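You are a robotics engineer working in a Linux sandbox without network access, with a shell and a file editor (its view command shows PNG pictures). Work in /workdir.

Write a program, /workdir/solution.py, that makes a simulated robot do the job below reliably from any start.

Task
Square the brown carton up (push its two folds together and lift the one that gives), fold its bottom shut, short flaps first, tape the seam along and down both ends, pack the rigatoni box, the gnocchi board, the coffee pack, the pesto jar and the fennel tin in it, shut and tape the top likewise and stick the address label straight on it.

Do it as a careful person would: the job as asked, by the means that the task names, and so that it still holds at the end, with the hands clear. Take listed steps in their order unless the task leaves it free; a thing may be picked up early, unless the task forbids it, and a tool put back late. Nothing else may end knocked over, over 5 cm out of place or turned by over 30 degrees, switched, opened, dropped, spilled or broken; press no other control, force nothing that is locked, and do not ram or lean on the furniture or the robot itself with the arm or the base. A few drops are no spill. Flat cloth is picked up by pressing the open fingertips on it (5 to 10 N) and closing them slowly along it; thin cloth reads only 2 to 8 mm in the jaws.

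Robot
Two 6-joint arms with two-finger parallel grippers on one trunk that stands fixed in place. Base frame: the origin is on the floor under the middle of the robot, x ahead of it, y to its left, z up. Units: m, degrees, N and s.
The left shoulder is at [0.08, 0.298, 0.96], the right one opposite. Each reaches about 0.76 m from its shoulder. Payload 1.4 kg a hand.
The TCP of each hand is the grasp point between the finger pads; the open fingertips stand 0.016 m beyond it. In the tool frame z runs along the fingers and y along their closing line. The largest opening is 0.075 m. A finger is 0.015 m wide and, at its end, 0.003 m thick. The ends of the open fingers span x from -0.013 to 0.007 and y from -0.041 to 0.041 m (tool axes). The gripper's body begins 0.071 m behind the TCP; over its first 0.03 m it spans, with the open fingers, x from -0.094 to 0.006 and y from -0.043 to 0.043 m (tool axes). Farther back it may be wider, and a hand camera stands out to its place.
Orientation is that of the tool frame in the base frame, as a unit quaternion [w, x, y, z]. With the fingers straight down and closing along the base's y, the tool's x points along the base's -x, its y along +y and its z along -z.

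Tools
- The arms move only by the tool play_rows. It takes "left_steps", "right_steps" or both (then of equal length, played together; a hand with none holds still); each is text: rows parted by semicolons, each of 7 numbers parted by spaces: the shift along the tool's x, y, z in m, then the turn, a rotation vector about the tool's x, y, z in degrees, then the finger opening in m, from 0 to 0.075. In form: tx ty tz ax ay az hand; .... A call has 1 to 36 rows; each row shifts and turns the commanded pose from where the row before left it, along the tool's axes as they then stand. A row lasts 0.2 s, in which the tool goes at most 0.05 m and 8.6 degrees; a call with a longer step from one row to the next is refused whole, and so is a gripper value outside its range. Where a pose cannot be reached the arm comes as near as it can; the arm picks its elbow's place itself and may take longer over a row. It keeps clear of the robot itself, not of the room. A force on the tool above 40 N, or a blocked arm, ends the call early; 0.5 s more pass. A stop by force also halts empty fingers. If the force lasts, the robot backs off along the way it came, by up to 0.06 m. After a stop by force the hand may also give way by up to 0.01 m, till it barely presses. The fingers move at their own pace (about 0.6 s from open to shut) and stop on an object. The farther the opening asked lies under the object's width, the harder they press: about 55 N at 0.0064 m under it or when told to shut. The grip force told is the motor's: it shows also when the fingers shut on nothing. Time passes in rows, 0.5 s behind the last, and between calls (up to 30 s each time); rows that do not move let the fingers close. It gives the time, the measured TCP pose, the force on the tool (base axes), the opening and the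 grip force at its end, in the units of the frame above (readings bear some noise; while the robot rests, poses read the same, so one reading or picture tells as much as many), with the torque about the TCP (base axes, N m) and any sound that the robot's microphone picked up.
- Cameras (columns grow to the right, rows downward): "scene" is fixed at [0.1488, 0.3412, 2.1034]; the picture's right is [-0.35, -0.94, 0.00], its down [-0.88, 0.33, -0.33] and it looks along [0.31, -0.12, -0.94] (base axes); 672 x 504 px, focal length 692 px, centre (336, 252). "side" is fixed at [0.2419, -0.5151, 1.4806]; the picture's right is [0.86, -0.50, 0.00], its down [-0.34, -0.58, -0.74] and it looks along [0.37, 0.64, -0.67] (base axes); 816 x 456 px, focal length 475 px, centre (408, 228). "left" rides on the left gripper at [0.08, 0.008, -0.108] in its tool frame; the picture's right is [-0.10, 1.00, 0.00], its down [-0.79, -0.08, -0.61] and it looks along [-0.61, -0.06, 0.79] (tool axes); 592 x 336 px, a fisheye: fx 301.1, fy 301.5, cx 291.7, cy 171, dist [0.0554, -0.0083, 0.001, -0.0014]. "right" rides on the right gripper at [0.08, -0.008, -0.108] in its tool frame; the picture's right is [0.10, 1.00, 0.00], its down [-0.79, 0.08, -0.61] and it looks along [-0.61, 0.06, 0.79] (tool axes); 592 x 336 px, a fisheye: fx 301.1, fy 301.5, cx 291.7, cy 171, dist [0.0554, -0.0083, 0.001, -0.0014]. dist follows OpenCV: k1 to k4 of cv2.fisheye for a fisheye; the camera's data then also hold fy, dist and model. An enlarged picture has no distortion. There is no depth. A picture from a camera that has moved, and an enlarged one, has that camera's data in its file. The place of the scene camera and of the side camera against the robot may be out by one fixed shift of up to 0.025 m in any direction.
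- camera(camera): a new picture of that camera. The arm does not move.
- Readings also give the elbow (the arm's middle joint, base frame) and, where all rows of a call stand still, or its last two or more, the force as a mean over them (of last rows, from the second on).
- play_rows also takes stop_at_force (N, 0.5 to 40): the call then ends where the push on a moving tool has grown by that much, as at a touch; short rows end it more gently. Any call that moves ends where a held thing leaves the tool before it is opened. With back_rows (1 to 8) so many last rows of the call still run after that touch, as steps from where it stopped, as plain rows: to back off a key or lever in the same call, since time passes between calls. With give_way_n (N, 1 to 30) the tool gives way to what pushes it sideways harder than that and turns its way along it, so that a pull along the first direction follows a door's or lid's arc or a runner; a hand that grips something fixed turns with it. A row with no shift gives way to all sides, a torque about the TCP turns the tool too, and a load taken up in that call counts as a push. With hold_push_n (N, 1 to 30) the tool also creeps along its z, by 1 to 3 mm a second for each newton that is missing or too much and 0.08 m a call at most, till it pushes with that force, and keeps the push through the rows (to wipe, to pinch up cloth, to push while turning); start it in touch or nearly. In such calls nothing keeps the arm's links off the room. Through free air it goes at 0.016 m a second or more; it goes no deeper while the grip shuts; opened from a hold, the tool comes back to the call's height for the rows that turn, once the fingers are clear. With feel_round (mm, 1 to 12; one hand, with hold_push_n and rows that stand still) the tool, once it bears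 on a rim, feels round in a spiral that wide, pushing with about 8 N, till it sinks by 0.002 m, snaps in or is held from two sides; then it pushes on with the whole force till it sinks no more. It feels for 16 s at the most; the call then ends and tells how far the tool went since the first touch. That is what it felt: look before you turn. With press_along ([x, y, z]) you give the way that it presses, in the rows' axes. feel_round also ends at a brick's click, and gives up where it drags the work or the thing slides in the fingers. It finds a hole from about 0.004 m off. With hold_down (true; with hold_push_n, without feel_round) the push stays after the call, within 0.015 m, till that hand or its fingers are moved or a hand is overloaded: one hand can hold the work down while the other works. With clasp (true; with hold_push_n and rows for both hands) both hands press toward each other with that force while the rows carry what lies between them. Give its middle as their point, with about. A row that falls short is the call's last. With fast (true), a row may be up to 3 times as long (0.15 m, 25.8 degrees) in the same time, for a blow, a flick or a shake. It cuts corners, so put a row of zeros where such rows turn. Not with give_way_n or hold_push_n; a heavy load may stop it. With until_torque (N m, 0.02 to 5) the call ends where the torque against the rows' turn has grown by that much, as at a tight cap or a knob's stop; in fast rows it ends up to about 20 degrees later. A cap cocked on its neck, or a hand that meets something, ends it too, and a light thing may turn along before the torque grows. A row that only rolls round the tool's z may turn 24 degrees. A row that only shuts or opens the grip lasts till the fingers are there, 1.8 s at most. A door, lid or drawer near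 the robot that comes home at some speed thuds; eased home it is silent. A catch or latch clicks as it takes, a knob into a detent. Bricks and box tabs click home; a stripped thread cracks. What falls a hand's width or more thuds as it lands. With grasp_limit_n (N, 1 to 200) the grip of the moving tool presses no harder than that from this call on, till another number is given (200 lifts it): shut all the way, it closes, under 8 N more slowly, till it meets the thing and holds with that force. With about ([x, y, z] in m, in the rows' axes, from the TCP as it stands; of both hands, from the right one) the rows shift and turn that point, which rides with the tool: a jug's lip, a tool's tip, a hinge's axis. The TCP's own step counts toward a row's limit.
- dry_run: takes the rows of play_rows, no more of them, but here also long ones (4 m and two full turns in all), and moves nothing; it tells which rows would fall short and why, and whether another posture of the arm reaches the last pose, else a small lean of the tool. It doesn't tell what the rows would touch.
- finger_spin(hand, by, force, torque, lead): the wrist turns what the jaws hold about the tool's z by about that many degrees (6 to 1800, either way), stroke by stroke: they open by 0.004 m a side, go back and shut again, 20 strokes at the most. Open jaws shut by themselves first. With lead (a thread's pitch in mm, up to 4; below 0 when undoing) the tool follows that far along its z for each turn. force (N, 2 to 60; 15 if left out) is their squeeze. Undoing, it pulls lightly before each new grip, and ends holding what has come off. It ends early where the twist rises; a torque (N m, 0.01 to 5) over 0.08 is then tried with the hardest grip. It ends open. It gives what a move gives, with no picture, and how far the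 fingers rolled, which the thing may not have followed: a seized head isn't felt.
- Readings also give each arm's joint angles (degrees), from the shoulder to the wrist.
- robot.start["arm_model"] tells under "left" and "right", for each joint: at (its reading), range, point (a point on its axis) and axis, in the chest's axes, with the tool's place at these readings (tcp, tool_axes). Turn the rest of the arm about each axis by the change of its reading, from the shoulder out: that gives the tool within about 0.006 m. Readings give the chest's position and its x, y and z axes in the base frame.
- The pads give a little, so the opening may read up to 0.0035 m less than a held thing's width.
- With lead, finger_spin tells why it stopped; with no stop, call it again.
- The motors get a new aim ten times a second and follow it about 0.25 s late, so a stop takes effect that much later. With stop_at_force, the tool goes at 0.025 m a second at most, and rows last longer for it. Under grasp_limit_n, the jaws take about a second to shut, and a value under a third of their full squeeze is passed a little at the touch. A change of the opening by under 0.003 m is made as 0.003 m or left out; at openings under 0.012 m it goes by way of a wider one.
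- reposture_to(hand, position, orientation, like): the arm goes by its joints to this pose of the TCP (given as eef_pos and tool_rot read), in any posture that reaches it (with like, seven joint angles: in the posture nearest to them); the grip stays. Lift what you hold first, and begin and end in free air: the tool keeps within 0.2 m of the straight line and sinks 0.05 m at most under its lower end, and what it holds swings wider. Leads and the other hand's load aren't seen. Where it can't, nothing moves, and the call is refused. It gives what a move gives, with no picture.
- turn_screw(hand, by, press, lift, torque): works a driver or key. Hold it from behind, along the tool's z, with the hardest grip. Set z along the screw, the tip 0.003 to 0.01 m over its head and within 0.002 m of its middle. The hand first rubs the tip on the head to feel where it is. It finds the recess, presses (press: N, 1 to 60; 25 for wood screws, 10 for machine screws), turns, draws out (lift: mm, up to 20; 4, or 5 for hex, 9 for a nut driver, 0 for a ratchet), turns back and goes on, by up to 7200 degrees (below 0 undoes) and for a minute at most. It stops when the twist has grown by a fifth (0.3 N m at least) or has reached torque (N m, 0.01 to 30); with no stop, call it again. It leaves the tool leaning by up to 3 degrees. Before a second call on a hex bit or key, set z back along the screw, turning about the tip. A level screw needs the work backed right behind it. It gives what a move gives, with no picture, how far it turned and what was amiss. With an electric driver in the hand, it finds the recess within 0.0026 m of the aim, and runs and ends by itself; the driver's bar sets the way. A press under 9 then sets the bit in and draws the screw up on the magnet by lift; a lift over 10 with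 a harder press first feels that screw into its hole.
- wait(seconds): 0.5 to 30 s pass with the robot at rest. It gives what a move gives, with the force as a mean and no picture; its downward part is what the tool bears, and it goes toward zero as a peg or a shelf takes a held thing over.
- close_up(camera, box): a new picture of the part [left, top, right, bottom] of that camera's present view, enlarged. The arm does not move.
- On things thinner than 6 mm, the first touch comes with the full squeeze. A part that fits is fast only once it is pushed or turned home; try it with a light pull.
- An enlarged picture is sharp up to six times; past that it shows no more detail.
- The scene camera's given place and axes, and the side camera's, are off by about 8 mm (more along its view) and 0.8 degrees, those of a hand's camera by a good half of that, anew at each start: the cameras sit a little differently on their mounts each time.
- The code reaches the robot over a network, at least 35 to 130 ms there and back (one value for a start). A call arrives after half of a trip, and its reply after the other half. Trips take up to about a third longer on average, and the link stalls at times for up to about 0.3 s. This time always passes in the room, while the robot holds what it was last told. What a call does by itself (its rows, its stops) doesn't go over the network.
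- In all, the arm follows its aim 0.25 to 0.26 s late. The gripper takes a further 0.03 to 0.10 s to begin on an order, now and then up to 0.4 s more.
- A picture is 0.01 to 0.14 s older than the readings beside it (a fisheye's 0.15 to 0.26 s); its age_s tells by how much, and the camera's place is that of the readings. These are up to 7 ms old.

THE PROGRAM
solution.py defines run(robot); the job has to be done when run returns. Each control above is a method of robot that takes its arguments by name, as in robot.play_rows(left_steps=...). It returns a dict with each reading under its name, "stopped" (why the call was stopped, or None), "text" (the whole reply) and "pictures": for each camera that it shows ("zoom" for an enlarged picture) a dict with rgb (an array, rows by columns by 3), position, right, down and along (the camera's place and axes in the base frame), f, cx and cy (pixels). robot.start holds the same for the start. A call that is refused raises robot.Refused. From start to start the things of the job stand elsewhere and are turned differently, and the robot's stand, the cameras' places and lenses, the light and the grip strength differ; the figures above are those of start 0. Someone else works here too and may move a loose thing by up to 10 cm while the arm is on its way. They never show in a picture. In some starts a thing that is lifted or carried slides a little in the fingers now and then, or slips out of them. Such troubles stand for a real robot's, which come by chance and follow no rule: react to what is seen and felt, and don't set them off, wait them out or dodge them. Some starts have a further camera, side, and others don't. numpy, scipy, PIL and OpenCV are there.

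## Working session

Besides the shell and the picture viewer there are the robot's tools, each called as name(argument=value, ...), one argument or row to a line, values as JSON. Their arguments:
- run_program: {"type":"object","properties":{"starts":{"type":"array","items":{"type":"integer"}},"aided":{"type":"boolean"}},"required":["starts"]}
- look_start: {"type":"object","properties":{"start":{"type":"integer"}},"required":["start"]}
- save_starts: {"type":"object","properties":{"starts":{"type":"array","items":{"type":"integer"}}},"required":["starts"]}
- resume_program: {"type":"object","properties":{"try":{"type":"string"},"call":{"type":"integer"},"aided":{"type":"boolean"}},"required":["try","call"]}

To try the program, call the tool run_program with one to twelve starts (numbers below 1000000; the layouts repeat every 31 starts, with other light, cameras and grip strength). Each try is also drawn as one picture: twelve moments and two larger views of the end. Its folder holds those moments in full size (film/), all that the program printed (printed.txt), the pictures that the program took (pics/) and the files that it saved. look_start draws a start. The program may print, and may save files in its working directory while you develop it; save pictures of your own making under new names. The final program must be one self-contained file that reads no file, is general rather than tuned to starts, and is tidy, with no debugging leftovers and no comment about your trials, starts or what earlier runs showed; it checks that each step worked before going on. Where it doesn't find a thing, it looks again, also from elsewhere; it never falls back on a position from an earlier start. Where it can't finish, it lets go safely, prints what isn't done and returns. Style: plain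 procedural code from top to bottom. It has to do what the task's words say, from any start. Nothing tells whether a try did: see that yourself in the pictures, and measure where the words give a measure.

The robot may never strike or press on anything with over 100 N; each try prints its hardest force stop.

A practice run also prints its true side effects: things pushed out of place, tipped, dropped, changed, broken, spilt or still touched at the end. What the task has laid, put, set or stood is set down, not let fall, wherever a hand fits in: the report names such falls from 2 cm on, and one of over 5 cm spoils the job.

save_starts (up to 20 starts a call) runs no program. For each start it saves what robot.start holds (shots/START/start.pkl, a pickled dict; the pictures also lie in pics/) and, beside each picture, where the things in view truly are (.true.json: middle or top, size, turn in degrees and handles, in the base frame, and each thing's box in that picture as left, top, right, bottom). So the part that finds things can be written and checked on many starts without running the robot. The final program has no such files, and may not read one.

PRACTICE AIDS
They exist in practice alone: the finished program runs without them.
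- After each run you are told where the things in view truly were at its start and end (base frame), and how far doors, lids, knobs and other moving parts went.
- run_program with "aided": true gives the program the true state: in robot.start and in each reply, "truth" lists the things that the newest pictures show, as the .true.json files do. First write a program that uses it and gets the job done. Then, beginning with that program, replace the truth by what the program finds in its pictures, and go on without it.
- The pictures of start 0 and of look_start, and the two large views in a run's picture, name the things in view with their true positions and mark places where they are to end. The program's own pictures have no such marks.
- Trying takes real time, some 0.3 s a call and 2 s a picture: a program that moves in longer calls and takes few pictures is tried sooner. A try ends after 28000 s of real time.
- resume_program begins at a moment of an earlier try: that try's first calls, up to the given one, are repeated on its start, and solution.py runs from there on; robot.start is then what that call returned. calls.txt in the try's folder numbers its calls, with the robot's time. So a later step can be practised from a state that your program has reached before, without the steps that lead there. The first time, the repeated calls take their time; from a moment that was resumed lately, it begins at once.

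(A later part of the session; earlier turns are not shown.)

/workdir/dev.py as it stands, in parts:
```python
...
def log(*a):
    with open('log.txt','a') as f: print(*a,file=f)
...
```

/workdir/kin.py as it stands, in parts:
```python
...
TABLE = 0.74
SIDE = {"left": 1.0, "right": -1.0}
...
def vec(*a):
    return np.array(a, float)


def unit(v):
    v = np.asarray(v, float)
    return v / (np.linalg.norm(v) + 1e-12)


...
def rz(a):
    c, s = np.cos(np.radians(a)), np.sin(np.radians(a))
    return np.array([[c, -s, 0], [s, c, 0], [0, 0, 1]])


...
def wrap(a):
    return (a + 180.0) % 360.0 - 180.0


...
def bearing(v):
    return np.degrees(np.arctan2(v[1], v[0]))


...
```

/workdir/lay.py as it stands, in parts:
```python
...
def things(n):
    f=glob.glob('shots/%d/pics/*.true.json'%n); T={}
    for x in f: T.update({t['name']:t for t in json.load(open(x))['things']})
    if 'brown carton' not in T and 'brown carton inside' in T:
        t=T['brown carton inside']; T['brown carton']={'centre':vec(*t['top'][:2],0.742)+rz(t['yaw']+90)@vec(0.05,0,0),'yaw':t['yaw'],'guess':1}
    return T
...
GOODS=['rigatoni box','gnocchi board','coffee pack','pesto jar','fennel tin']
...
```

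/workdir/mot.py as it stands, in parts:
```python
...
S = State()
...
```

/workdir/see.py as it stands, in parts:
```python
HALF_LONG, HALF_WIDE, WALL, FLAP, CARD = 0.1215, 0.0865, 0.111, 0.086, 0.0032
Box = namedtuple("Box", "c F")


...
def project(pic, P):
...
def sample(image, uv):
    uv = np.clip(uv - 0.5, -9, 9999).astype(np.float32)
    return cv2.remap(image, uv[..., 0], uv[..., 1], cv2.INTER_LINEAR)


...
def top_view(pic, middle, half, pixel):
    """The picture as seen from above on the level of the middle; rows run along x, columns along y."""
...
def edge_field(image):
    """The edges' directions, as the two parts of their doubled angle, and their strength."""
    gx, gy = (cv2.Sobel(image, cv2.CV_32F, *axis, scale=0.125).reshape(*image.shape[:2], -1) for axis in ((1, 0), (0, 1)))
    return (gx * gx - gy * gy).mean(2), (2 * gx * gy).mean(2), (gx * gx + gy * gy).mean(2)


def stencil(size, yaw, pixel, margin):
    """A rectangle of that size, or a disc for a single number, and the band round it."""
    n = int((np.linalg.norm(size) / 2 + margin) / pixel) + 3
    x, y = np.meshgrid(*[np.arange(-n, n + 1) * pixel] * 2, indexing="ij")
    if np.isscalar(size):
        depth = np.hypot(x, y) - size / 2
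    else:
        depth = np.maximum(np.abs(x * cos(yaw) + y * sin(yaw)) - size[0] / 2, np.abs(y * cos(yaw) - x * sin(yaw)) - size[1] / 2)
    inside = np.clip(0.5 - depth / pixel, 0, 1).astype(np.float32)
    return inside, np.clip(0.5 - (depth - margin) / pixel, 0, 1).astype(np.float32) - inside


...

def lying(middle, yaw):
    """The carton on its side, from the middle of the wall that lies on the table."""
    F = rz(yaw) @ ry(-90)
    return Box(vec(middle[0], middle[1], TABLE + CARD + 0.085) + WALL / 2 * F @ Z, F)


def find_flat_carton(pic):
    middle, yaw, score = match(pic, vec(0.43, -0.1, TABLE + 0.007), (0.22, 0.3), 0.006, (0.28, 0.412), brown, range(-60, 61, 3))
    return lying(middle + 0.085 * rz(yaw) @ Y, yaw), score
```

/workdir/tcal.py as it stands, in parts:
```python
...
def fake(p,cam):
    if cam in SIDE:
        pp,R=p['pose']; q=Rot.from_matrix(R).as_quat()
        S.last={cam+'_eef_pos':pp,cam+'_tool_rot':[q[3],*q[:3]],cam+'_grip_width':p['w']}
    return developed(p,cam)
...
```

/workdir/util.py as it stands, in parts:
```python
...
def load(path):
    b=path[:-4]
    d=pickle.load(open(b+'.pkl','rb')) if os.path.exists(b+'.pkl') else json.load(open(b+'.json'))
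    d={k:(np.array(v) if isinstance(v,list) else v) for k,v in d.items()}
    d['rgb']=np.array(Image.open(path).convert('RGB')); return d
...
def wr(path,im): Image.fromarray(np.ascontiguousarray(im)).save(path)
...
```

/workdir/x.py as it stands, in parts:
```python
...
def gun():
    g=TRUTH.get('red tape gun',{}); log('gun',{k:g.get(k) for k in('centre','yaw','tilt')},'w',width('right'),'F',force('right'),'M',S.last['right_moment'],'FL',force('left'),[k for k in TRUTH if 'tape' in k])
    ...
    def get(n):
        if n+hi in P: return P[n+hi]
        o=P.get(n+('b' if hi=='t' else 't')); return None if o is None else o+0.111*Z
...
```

```bash
cd /workdir && export OMP_NUM_THREADS=1 OPENBLAS_NUM_THREADS=1; sed -i 's/\nKK=\[40,4\]//; /^KK=/d; s/KK\[0\]/40/; s/KK\[1\]/4/' see.py && python3 tcal.py >/dev/null && cat >> tcal.py <<'E'
def setup(st):
    e,w,b,tb=pickle.load(open('tcal.pkl','rb'))[st]; S.errors,S.white=dict(e),dict(w); b,tb=Box(*b),Box(*tb)
    T=pickle.load(open(f'runs/048_start{st}/truth.pkl','rb')); G=b.F@tb.F.T
    for t in T.values():
        if 'centre' in t: t['c']=b.c+G@(vec(*t['centre'])-tb.c)
        if 'yaw' in t: t['y']=t['yaw']+bearing(G@X)
    return T,b
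E
cat > t.py <<'E'
from tcal import *
from lay import GOODS
rows=[]
for st in (9,0,3,5,7,10,14,19,24,28):
    T,b=setup(st); d=f'runs/048_start{st}/'; z=fake(load(d+'scenez.png'),'scene'); w=fake(load(d+'scene.png'),'scene'); row=[]; s=''
    for g in GOODS+['address label','red tape gun']:
        t=T.get(g)
        if t is None: row.append(np.zeros((141,141,3),np.uint8)); continue
        top=t['c']+Z*t['size'][2]/2; k=2.4 if 'gun' in g else 1
        rgb,seen,P=top_view(z if g in GOODS else w,top,0.07*k,0.001*k); row.append(np.clip(rgb[::-1,::-1],0,255).astype(np.uint8)[:141,:141])
        c=rgb[55:85,55:85].reshape(-1,3); m=np.median(c,0); s+=' %3d %.2f %.2f |'%(m[0],m[1]/m[0],m[2]/m[0])
    print(st,s); rows.append(np.hstack(row))
wr('v/m.png',np.vstack(rows))
E
python3 t.py
```

```text
9  157 0.94 0.82 |  88 0.78 0.55 |  97 0.50 0.45 | 113 0.88 0.51 | 135 1.02 1.07 | 204 1.00 1.02 | 133 0.43 0.34 |
0  188 0.94 0.83 | 116 0.77 0.53 | 105 0.37 0.30 | 166 0.87 0.50 | 101 1.02 1.06 | 220 1.01 1.03 |
3  141 0.94 0.81 |  87 0.76 0.51 |  82 0.38 0.34 | 145 0.87 0.49 | 112 1.02 1.06 | 177 1.00 1.02 |
5  148 0.92 0.79 |  99 0.77 0.54 |  93 0.63 0.54 | 173 0.87 0.50 | 155 1.01 1.05 | 210 1.00 1.02 | 164 0.59 0.53 |
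7  149 0.93 0.81 |  80 0.77 0.53 |   0 nan nan |  81 0.88 0.50 | 102 1.02 1.08 | 189 1.00 1.02 |
10  180 0.94 0.83 | 103 0.77 0.53 | 125 0.53 0.45 | 107 0.89 0.52 | 112 1.03 1.09 | 212 1.01 1.04 |   0 nan nan |
14  139 0.93 0.80 |  97 0.77 0.54 |  86 0.50 0.39 | 100 0.88 0.50 |  89 1.03 1.09 | 167 1.01 1.03 |
19  161 0.94 0.82 |  57 1.01 1.01 | 104 0.40 0.36 | 118 0.88 0.51 |  90 1.05 1.12 | 193 1.01 1.03 |  48 1.02 1.07 |
24  154 0.91 0.78 |  79 0.76 0.52 | 106 0.53 0.45 |  90 0.90 0.53 |  99 1.03 1.09 | 207 1.01 1.03 | 143 0.42 0.37 |
28  138 0.91 0.78 |  88 0.77 0.53 |  99 0.54 0.45 |  99 0.87 0.48 |  92 1.03 1.07 | 162 1.00 1.02 | 113 0.49 0.33 |/workdir/t.py:11: RuntimeWarning: invalid value encountered in scalar divide
  c=rgb[55:85,55:85].reshape(-1,3); m=np.median(c,0); s+=' %3d %.2f %.2f |'%(m[0],m[1]/m[0],m[2]/m[0])
```

View /workdir/v/m.png

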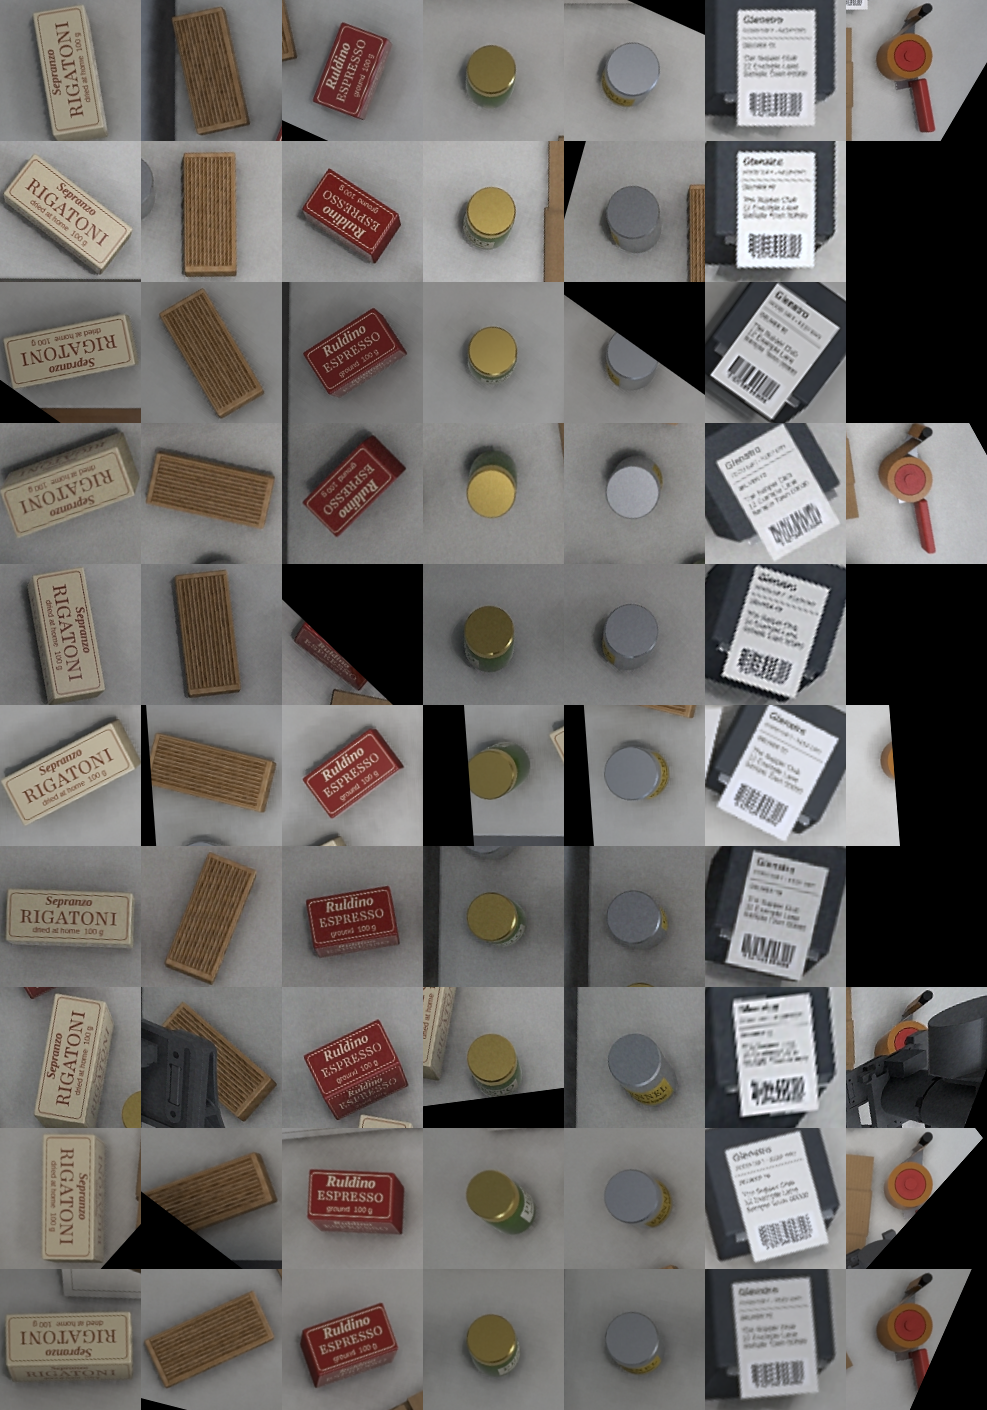

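```bash
cd /workdir && export OMP_NUM_THREADS=1 OPENBLAS_NUM_THREADS=1; python3 - <<'E'
s=open('see.py').read()
a=s.index('def stencil('); b=s.index('def lying(')
s=s[:a]+'''def footprint(size, yaw):
    """The corners of a rectangle with two sides, or points round a disc with a diameter alone."""
    if len(size) == 1:
        return np.array([rz(a) @ X * size[0] / 2 for a in range(0, 360, 15)])
    return np.array([rz(yaw) @ vec(a * size[0], b * size[1], 0) / 2 for a, b in ((1, 1), (-1, 1), (-1, -1), (1, -1))])


def stencil(points, pixel):
    """The hull of the points, and the band round it."""
    n = int(np.abs(points[:, :2]).max() / pixel) + 7
    fine = np.zeros((8 * n + 4, 8 * n + 4), np.uint8)
    cv2.fillConvexPoly(fine, cv2.convexHull(np.round(points[:, 1::-1] / pixel * 4 + 4 * n + 1.5).astype(np.int32)), 255)
    inside = cv2.resize(fine, None, fx=0.25, fy=0.25, interpolation=cv2.INTER_AREA).astype(np.float32) / 255
    return inside, cv2.dilate(inside, cv2.getStructuringElement(cv2.MORPH_ELLIPSE, (9, 9))) - inside


def match(pic, middle, half, pixel, size, colour, yaws, depth=0.0, allowed=None):
    """The best place for a level top of some colour, with sides of that depth. The score is 2 at the most."""
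    rgb, seen, P = top_view(pic, middle, np.add(half, np.linalg.norm(size) / 2 + depth + 4 * pixel), pixel)
    a, b, strength = edge_field(cv2.GaussianBlur(np.log(rgb + 15), (0, 0), 0.7))
    a, b = (part * seen / (strength + 0.015 ** 2) for part in (a, b))
    tinted = colour(rgb) * seen
    within = (np.abs(P - middle)[..., :2] <= np.add(half, 1e-6)).all(2) & (True if allowed is None else allowed(P))
    eye, best = pic["position"] - middle, Find(middle, 0.0, -9.0)
    for yaw in yaws if len(size) > 1 else [0]:
        top = footprint(size, yaw)
        inside, band = stencil(np.vstack([top, top + (eye - top) * depth / (eye[2] + depth)]), pixel)
        ka, kb, weight = edge_field(inside)
        score = sum(cv2.filter2D(image.astype(np.float32), -1, kernel, borderType=cv2.BORDER_CONSTANT) for image, kernel in
                    ((a, ka / weight.sum()), (b, kb / weight.sum()), (tinted, inside / inside.sum() - 0.5 * band / band.sum())))
        score = np.where(within, score, -9)
        at = np.unravel_index(score.argmax(), score.shape)
        if score[at] > best.score:
            best = Find(P[at], float(yaw), float(score[at]))
    return best


def tinted(green, blue):
    """A test for colours whose green and blue, as parts of their red, lie in these ranges."""
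    def test(rgb):
        parts = (rgb[..., 1:] + 3) / (rgb[..., :1] + 3)
        low, high = np.transpose([green, blue])
        return np.clip(np.minimum(parts - low, high - parts) / 0.04 + 0.5, 0, 1).prod(-1)
    return test


def pale(rgb):
    brightness = cv2.dilate(rgb.min(2), np.ones((3, 3), np.uint8))
    return np.clip(brightness / (np.percentile(brightness, 92) + 1) * 4 - 2.4, 0, 1) * tinted((0.92, 1.1), (0.92, 1.15))(rgb)


BROWN, RED = tinted((0.68, 0.87), (0.3, 0.66)), tinted((0.1, 0.68), (0.1, 0.64))
Good = namedtuple("Good", "size height depth colour")
GOODS = {"rigatoni box": Good((0.125, 0.052), 0.042, 0.042, tinted((0.8, 0.98), (0.66, 0.89))),
         "gnocchi board": Good((0.12, 0.052), 0.016, 0.016, tinted((0.68, 0.83), (0.36, 0.64))),
         "coffee pack": Good((0.085, 0.05), 0.04, 0.04, RED),
         "pesto jar": Good((0.05,), 0.053, 0.0, tinted((0.82, 0.97), (0.3, 0.66))),
         "fennel tin": Good((0.054,), 0.04, 0.0, tinted((0.97, 1.12), (1.025, 1.25)))}


def find_good(pic, name, near, half, level=TABLE, allowed=None):
    """Looks for one of the goods as it lies on that level, first roughly and then closely."""
    size, height, depth, colour = GOODS[name]
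    middle = vec(near[0], near[1], level + height)
    rough = match(pic, middle, half, 0.003, size, colour, range(0, 180, 9), depth, allowed)
    return match(pic, rough.p, 0.016, 0.0012, size, colour, rough.yaw + np.arange(-10, 11, 2), depth)


'''+s[b:]
s=s.replace('Box = namedtuple("Box", "c F")','Box = namedtuple("Box", "c F")\nFind = namedtuple("Find", "p yaw score")')
s=s.replace("(0.28, 0.412), brown,","(0.28, 0.412), BROWN,")
open('see.py','w').write(s)
E
cat > t.py <<'E'
from tcal import *
import time
for st in (9,0,3,5,7,10,14,19,24,28):
    T,b=setup(st); d=f'runs/048_start{st}/'; w=fake(load(d+'scene.png'),'scene'); s='';t0=time.time()
    for g in GOODS:
        f=find_good(w,g,vec(0.45,0.17),(0.28,0.42)); t=T.get(g)
        if t is None: s+=' none %.2f|'%f.score; continue
        f2=find_good(w,g,vec(0.45,0.17),(0.28,0.42),allowed=lambda P: np.linalg.norm((P-f.p)[...,:2],axis=-1)>0.07)
        e=(f.p-t['c'])[:2]*1000; s+=' %.2f (%.2f) %4.0f %4.0f %3.0f|'%(f.score,f2.score,*e,wrap(2*(f.yaw-t['y']))/2*(len(GOODS[g].size)>1))
    print(st,s,'%.1f'%(time.time()-t0))
E
python3 t.py
```

```text
9  1.68 (0.88)    1    3  -1| 1.67 (0.98)    1    3   1| 1.57 (0.74)    0    2   0| 1.71 (0.67)   -1    2  -0| 1.61 (1.06)    2   -0  -0| 2.2
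0  1.50 (0.99)   -0    2  -1| 1.67 (1.23)   -0    1  -1| 1.54 (0.70)   -0    1  -1| 1.74 (0.75)   -2    2  -0| 1.53 (0.94)   -0    1   0| 2.1
3  1.73 (0.96)    1    1  -1| 1.69 (1.16)    1    1   0| 1.66 (0.64)    1    2  -1| 1.74 (0.73)    0    0   0| 1.64 (1.00)   -0    1   0| 2.2
5  1.70 (0.77)    1    3  -0| 1.69 (1.06)    2    1  -1| 1.72 (0.59)    4    3  -0| 1.75 (0.93)    3    2  -0| 1.64 (0.89)    2    1   0| 2.2
7  1.67 (0.83)    2    2  -1| 1.66 (1.54)    2    5   0| 1.65 (0.72)    4    1  -1| 1.76 (0.64)    2    4  -0| 1.54 (0.75)    4    2   0| 2.1
10  1.67 (0.97)    1    3  -1| 1.70 (1.24)    4    4  -1| 1.64 (0.65)    2    2  -1| 1.76 (0.86)    1    2   0| 1.64 (0.98)    1    4   0| 2.2
14  1.58 (0.73)    1    1  -1| 1.66 (1.22)   -0    1  -1| 1.63 (0.66)   -0    1  -1| 1.72 (0.68)   -1    1   0| 1.51 (0.99)   -0    1  -0| 2.2
19  1.56 (0.63)   -0    1  -1| 1.01 (0.80)   -2    2   0| 1.70 (0.42)   -1    1   1| 1.72 (0.70)   -3    2  -0| 1.66 (0.78)   -4   -1   0| 2.1
24  1.50 (0.72)    1    3   0| 1.60 (1.13)    1    4   1| 1.64 (0.68)    3    2   0| 1.76 (0.70)    2    0  -0| 1.69 (0.95)    2    3   0| 2.1
28  1.62 (0.80)    1    2   1| 1.71 (1.05)    0    3   0| 1.61 (0.75)    1    2   1| 1.77 (0.74)   -1    2   0| 1.60 (1.06)    1    1  -0| 2.2
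```

```bash
cd /workdir && export OMP_NUM_THREADS=1 OPENBLAS_NUM_THREADS=1; cat > t.py <<'E'
from tcal import *
ims=[]; gun=[]
for st in (9,0,3,5,7,10,14,19,24,28):
    T,b=setup(st); d=f'runs/048_start{st}/'; s=''
    for h in SIDE:
      for k in range(11):
        w=fake(load(d+'c_%s_%02d.png'%(h,k)),h)
        for g in GOODS:
            t=T.get(g)
            if t is None or np.linalg.norm(t['c']-w['position'])>0.36: continue
            if sample(w['rgb'],project(w,t['c']+footprint((0.09,),0))[None]).min()<1: continue
            f=find_good(w,g,t['c']+vec(0.03,-0.02,0),0.1)
            e=(f.p-t['c'])[:2]*1000; s+=' %s %.2f %.0f %.0f %.0f|'%(g[0],f.score,*e,wrap(2*(f.yaw-t['y']))/2*(len(GOODS[g].size)>1))
        t=T.get('red tape gun')
        if t is not None and h=='right':
            rgb,seen,P=top_view(w,vec(*t['c'][:2],0.785),(0.18,0.1),0.001); gun.append((seen.mean()+w['along']@unit(t['c']-w['position'])*0.1,st,k,np.clip(rgb[::-1,::-1],0,255).astype(np.uint8)))
    print(st,s)
gun.sort(key=lambda x:-x[0]); wr('v/m.png',np.hstack([g[3] for g in gun[:7]]))
E
python3 t.py
```

```text
9  p 1.47 -7 2 -0|
0  p 1.73 -3 4 -0| p 1.67 -1 0 -0| p 1.65 -2 4 -0| p 1.58 -2 4 -0|
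3  p 1.63 -8 2 0| p 1.56 -2 1 0|
5  p 1.82 -0 4 -0|
7 
10  c 1.47 -0 3 1| c 1.53 -0 3 1|
14  c 1.72 -4 -0 -1|
19 
24  c 1.64 -3 1 0| r 1.70 0 2 0|
28  g 1.38 -2 2 0|
```

View /workdir/v/m.png

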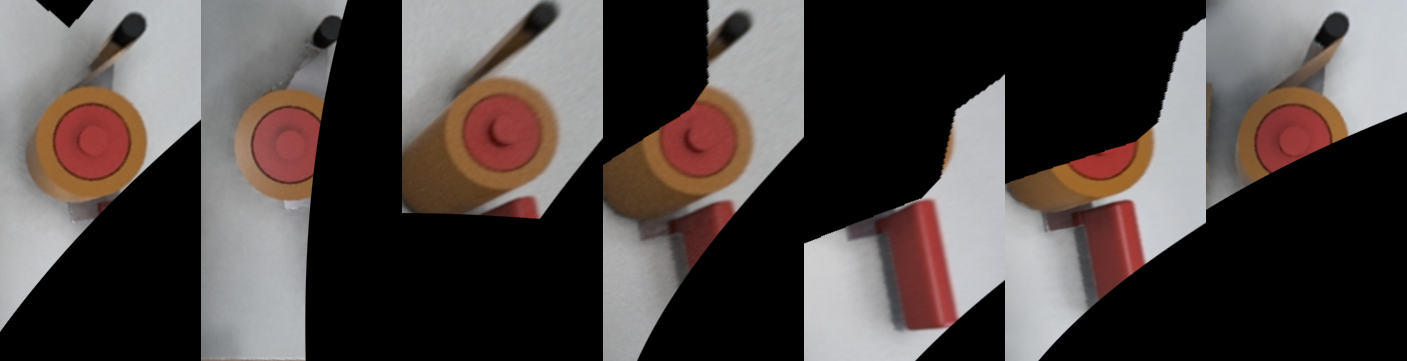

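```bash
cd /workdir && export OMP_NUM_THREADS=1 OPENBLAS_NUM_THREADS=1; cat > t.py <<'E'
from tcal import *
A={'hub':[],'handle':[]}
for st in (9,0,3,5,7,10,14,19,24,28):
    T,b=setup(st); d=f'runs/048_start{st}/'; t=T.get('red tape gun')
    L=T['address label']; s=''
    for n,cam in [('scene','scene'),('rest_right','right'),('l0','right')]+[('c_right_%02d'%k,'right') for k in range(11)]:
        w=fake(load(d+n+'.png'),cam)
        if sample(w['rgb'],project(w,L['c']+footprint((0.076,0.114),L['y']))[None]).min()>1:
            f=match(w,vec(0.63,-0.25,0.815),(0.15,0.22),0.003,(0.114,0.076),pale,range(-60,61,6))
            f=match(w,f.p,0.008,0.0008,(0.114,0.076),pale,f.yaw+np.arange(-6,7,1.0))
            s+=' %s %.2f %.0f %.0f %.0f|'%(n[:2],f.score,*((f.p-L['c'])[:2]*1000),f.yaw-L['y']-90)
        if t is None: continue
        R=rz(t['y']); hub=t['c']+R@vec(0.037,0.0074,0); hd=hub+R@vec(-0.128,-0.024,0)
        for key,c,size,z,dep in (('hub',hub,(0.074,),0.795,0),('handle',hd,(0.132,0.024),0.785,0.035)):
            c=vec(*c[:2],z)
            if sample(w['rgb'],project(w,c+footprint(size,t['y']))[None]).min()<1: continue
            f=match(w,c,0.03,0.001,size,RED,t['y']+np.arange(-5,6),dep); e=w['position']-c
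            if f.score>1.2: A[key].append((*((f.p-c)@R)[:2],*(e@R/e[2])[:2],f.score,f.yaw-t['y']))
    print(st,s)
for k,a in A.items():
    a=np.array(a); n=len(a); M=np.block([[np.ones((n,1)),np.zeros((n,1)),-a[:,2:3]],[np.zeros((n,1)),np.ones((n,1)),-a[:,3:4]]])
    x=np.linalg.lstsq(M,np.r_[a[:,0],a[:,1]],rcond=None)[0]; print(k,n,x,np.std(M@x-np.r_[a[:,0],a[:,1]]),a[:,4].round(2),a[:,5])
from lay import things
P=np.array([t['centre'] for n in range(31) for g,t in things(n).items() if g in GOODS]); print(P.min(0),P.max(0))
P=np.array([(*t['centre'],t['yaw']) for n in range(31) for g,t in things(n).items() if g=='address label']); print(P.min(0),P.max(0))
P=np.array([(*t['centre'],t['yaw']) for n in range(31) for g,t in things(n).items() if g=='red tape gun']); print(len(P),P.min(0),P.max(0))
E
python3 t.py
```

```text
9  sc 1.63 3 -1 0| c_ 1.83 -6 -4 0| c_ 1.80 -0 -3 0| c_ 1.83 -2 -0 0| c_ 1.84 -3 -3 0|
0  sc 1.66 2 -0 0| c_ 1.75 0 -3 0|
3  sc 1.76 1 1 0| l0 0.44 -71 -20 1| c_ 1.73 0 -1 0| c_ 1.62 4 1 0| c_ 1.69 -8 -2 0|
5  sc 1.62 1 -3 -0| l0 1.04 -41 -18 -4| c_ 1.81 -1 0 -0| c_ 1.78 -3 -4 -0| c_ 1.70 -1 -2 -0| c_ 1.77 -3 -3 -0|
7  sc 1.63 2 -0 -1| c_ 1.68 5 1 0| c_ 1.76 4 1 0| c_ 1.80 3 2 0| c_ 1.66 8 -0 0| c_ 1.43 -6 1 0|
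10  sc 0.90 -272 -61 29| l0 0.86 -29 40 -36| c_ 1.05 -22 -114 15|
14  sc 1.09 -25 4 0| l0 0.64 -37 -130 -41| c_ 0.96 -292 -17 21| c_ 1.05 -25 1 0|
19  sc 1.65 3 -0 0| re 1.80 -14 2 0| l0 1.79 -18 3 0| c_ 1.75 3 -2 0| c_ 1.86 -0 -0 0| c_ 1.83 -0 2 0|
24  sc 1.70 2 -2 0| c_ 1.67 1 -0 0|
28  sc 1.68 1 -0 0| c_ 1.84 1 1 0| c_ 1.77 2 -2 0|
hub 14 [ 0.0008 -0.0017 -0.0051] 0.0033738282191692875 [1.42 1.46 1.69 1.52 1.51 1.56 1.8  1.62 1.56 1.62 1.65 1.43 1.39 1.58] [ -9.9249  -9.9249 -10.0095 -10.0095  -9.6793  -9.6793  -9.6164  -9.6164  -9.7134  -9.7134  -9.7134  -9.8463  -9.8463  -9.8463]
handle 2 [0.0041 0.0037 0.0078] 5.592854386209856e-05 [1.61 1.3 ] [0. 1.]
[ 0.227 -0.455  0.748] [0.738 0.473 0.766]
[   0.253   -0.574    0.815 -153.   ] [  0.818  -0.175   0.815 -58.   ]
3 [ 0.439 -0.466  0.769 10.   ] [ 0.439 -0.416  0.769 10.   ]
```

```bash
cd /workdir && sed -i 's/^GOODS=.*//' lay.py && python3 lay.py && python3 - <<'E'
from lay import *
for n in range(31):
    T=things(n); c=T['brown carton']; L=T.get('address label'); g=T.get('red tape gun')
    print(n,np.round(c['centre'][:2],2),round(c['yaw']+90),'L',L and (np.round(L['centre'][:2],2),L['yaw']+90),'G',g and g['centre'][:2],sum(k in T for k in GOODS))
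E
```

```text
0 [0.51 0.06] 0 L (array([ 0.74, -0.2 ]), 0.0) G None 5
1 [ 0.51 -0.12] 2 L (array([ 0.72, -0.32]), -17.0) G None 5
2 [ 0.46 -0.05] 13 L (array([ 0.74, -0.21]), 32.0) G None 5
3 [ 0.5  -0.01] -10 L (array([ 0.76, -0.18]), -36.0) G None 5
4 [0.38 0.06] -4 L (array([ 0.74, -0.24]), 11.0) G None 5
5 [ 0.41 -0.04] 9 L (array([ 0.72, -0.27]), 30.0) G None 5
6 [ 0.47 -0.11] -24 L (array([ 0.73, -0.33]), -15.0) G None 5
7 [ 0.42 -0.12] -11 L (array([ 0.68, -0.37]), -17.0) G None 5
8 [ 0.41 -0.1 ] 0 L (array([ 0.64, -0.35]), 0.0) G None 5
9 [ 0.41 -0.04] 0 L (array([ 0.64, -0.3 ]), 0.0) G [0.439, -0.466] 5
10 [0.49 0.06] 0 L (array([ 0.81, -0.19]), -27.0) G None 5
11 [0.46 0.06] 0 L (array([ 0.68, -0.2 ]), 0.0) G None 5
12 [ 0.42 -0.1 ] 6 L (array([ 0.8, -0.3]), -33.0) G None 5
13 [ 0.47 -0.03] 11 L (array([ 0.76, -0.2 ]), 23.0) G None 5
14 [0.47 0.04] 6 L (array([ 0.82, -0.25]), -14.0) G None 5
15 [ 0.47 -0.08] -9 L (array([ 0.71, -0.29]), -6.0) G None 5
16 [ 0.25 -0.22] -43 L (array([ 0.25, -0.57]), -63.0) G None 5
17 [ 0.46 -0.1 ] 0 L (array([ 0.68, -0.35]), 0.0) G None 5
18 [ 0.36 -0.04] 0 L (array([ 0.58, -0.3 ]), 0.0) G None 5
19 [ 0.39 -0.1 ] 2 L (array([ 0.59, -0.34]), 5.0) G None 5
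20 [ 0.4  -0.06] 3 L (array([ 0.72, -0.28]), 31.0) G None 5
21 [ 0.44 -0.05] 3 L (array([ 0.71, -0.3 ]), -1.0) G None 5
22 [0.41 0.06] 20 L (array([ 0.73, -0.18]), -34.0) G [0.439, -0.416] 5
23 [ 0.39 -0.04] 17 L (array([ 0.67, -0.32]), 17.0) G None 5
24 [ 0.34 -0.02] -5 L (array([ 0.57, -0.27]), 15.0) G None 5
25 [ 0.47 -0.01] 14 L (array([ 0.79, -0.25]), 25.0) G None 5
26 [ 0.36 -0.13] 16 L (array([ 0.7 , -0.34]), -14.0) G None 5
27 [0.45 0.03] 6 L (array([ 0.72, -0.2 ]), -25.0) G None 5
28 [0.38 0.04] 28 L (array([ 0.72, -0.21]), 5.0) G None 5
29 [ 0.4  -0.08] -1 L (array([ 0.69, -0.29]), -9.0) G None 5
30 [0.51 0.02] -36 L (array([ 0.6 , -0.22]), 0.0) G [0.439, -0.416] 5
```

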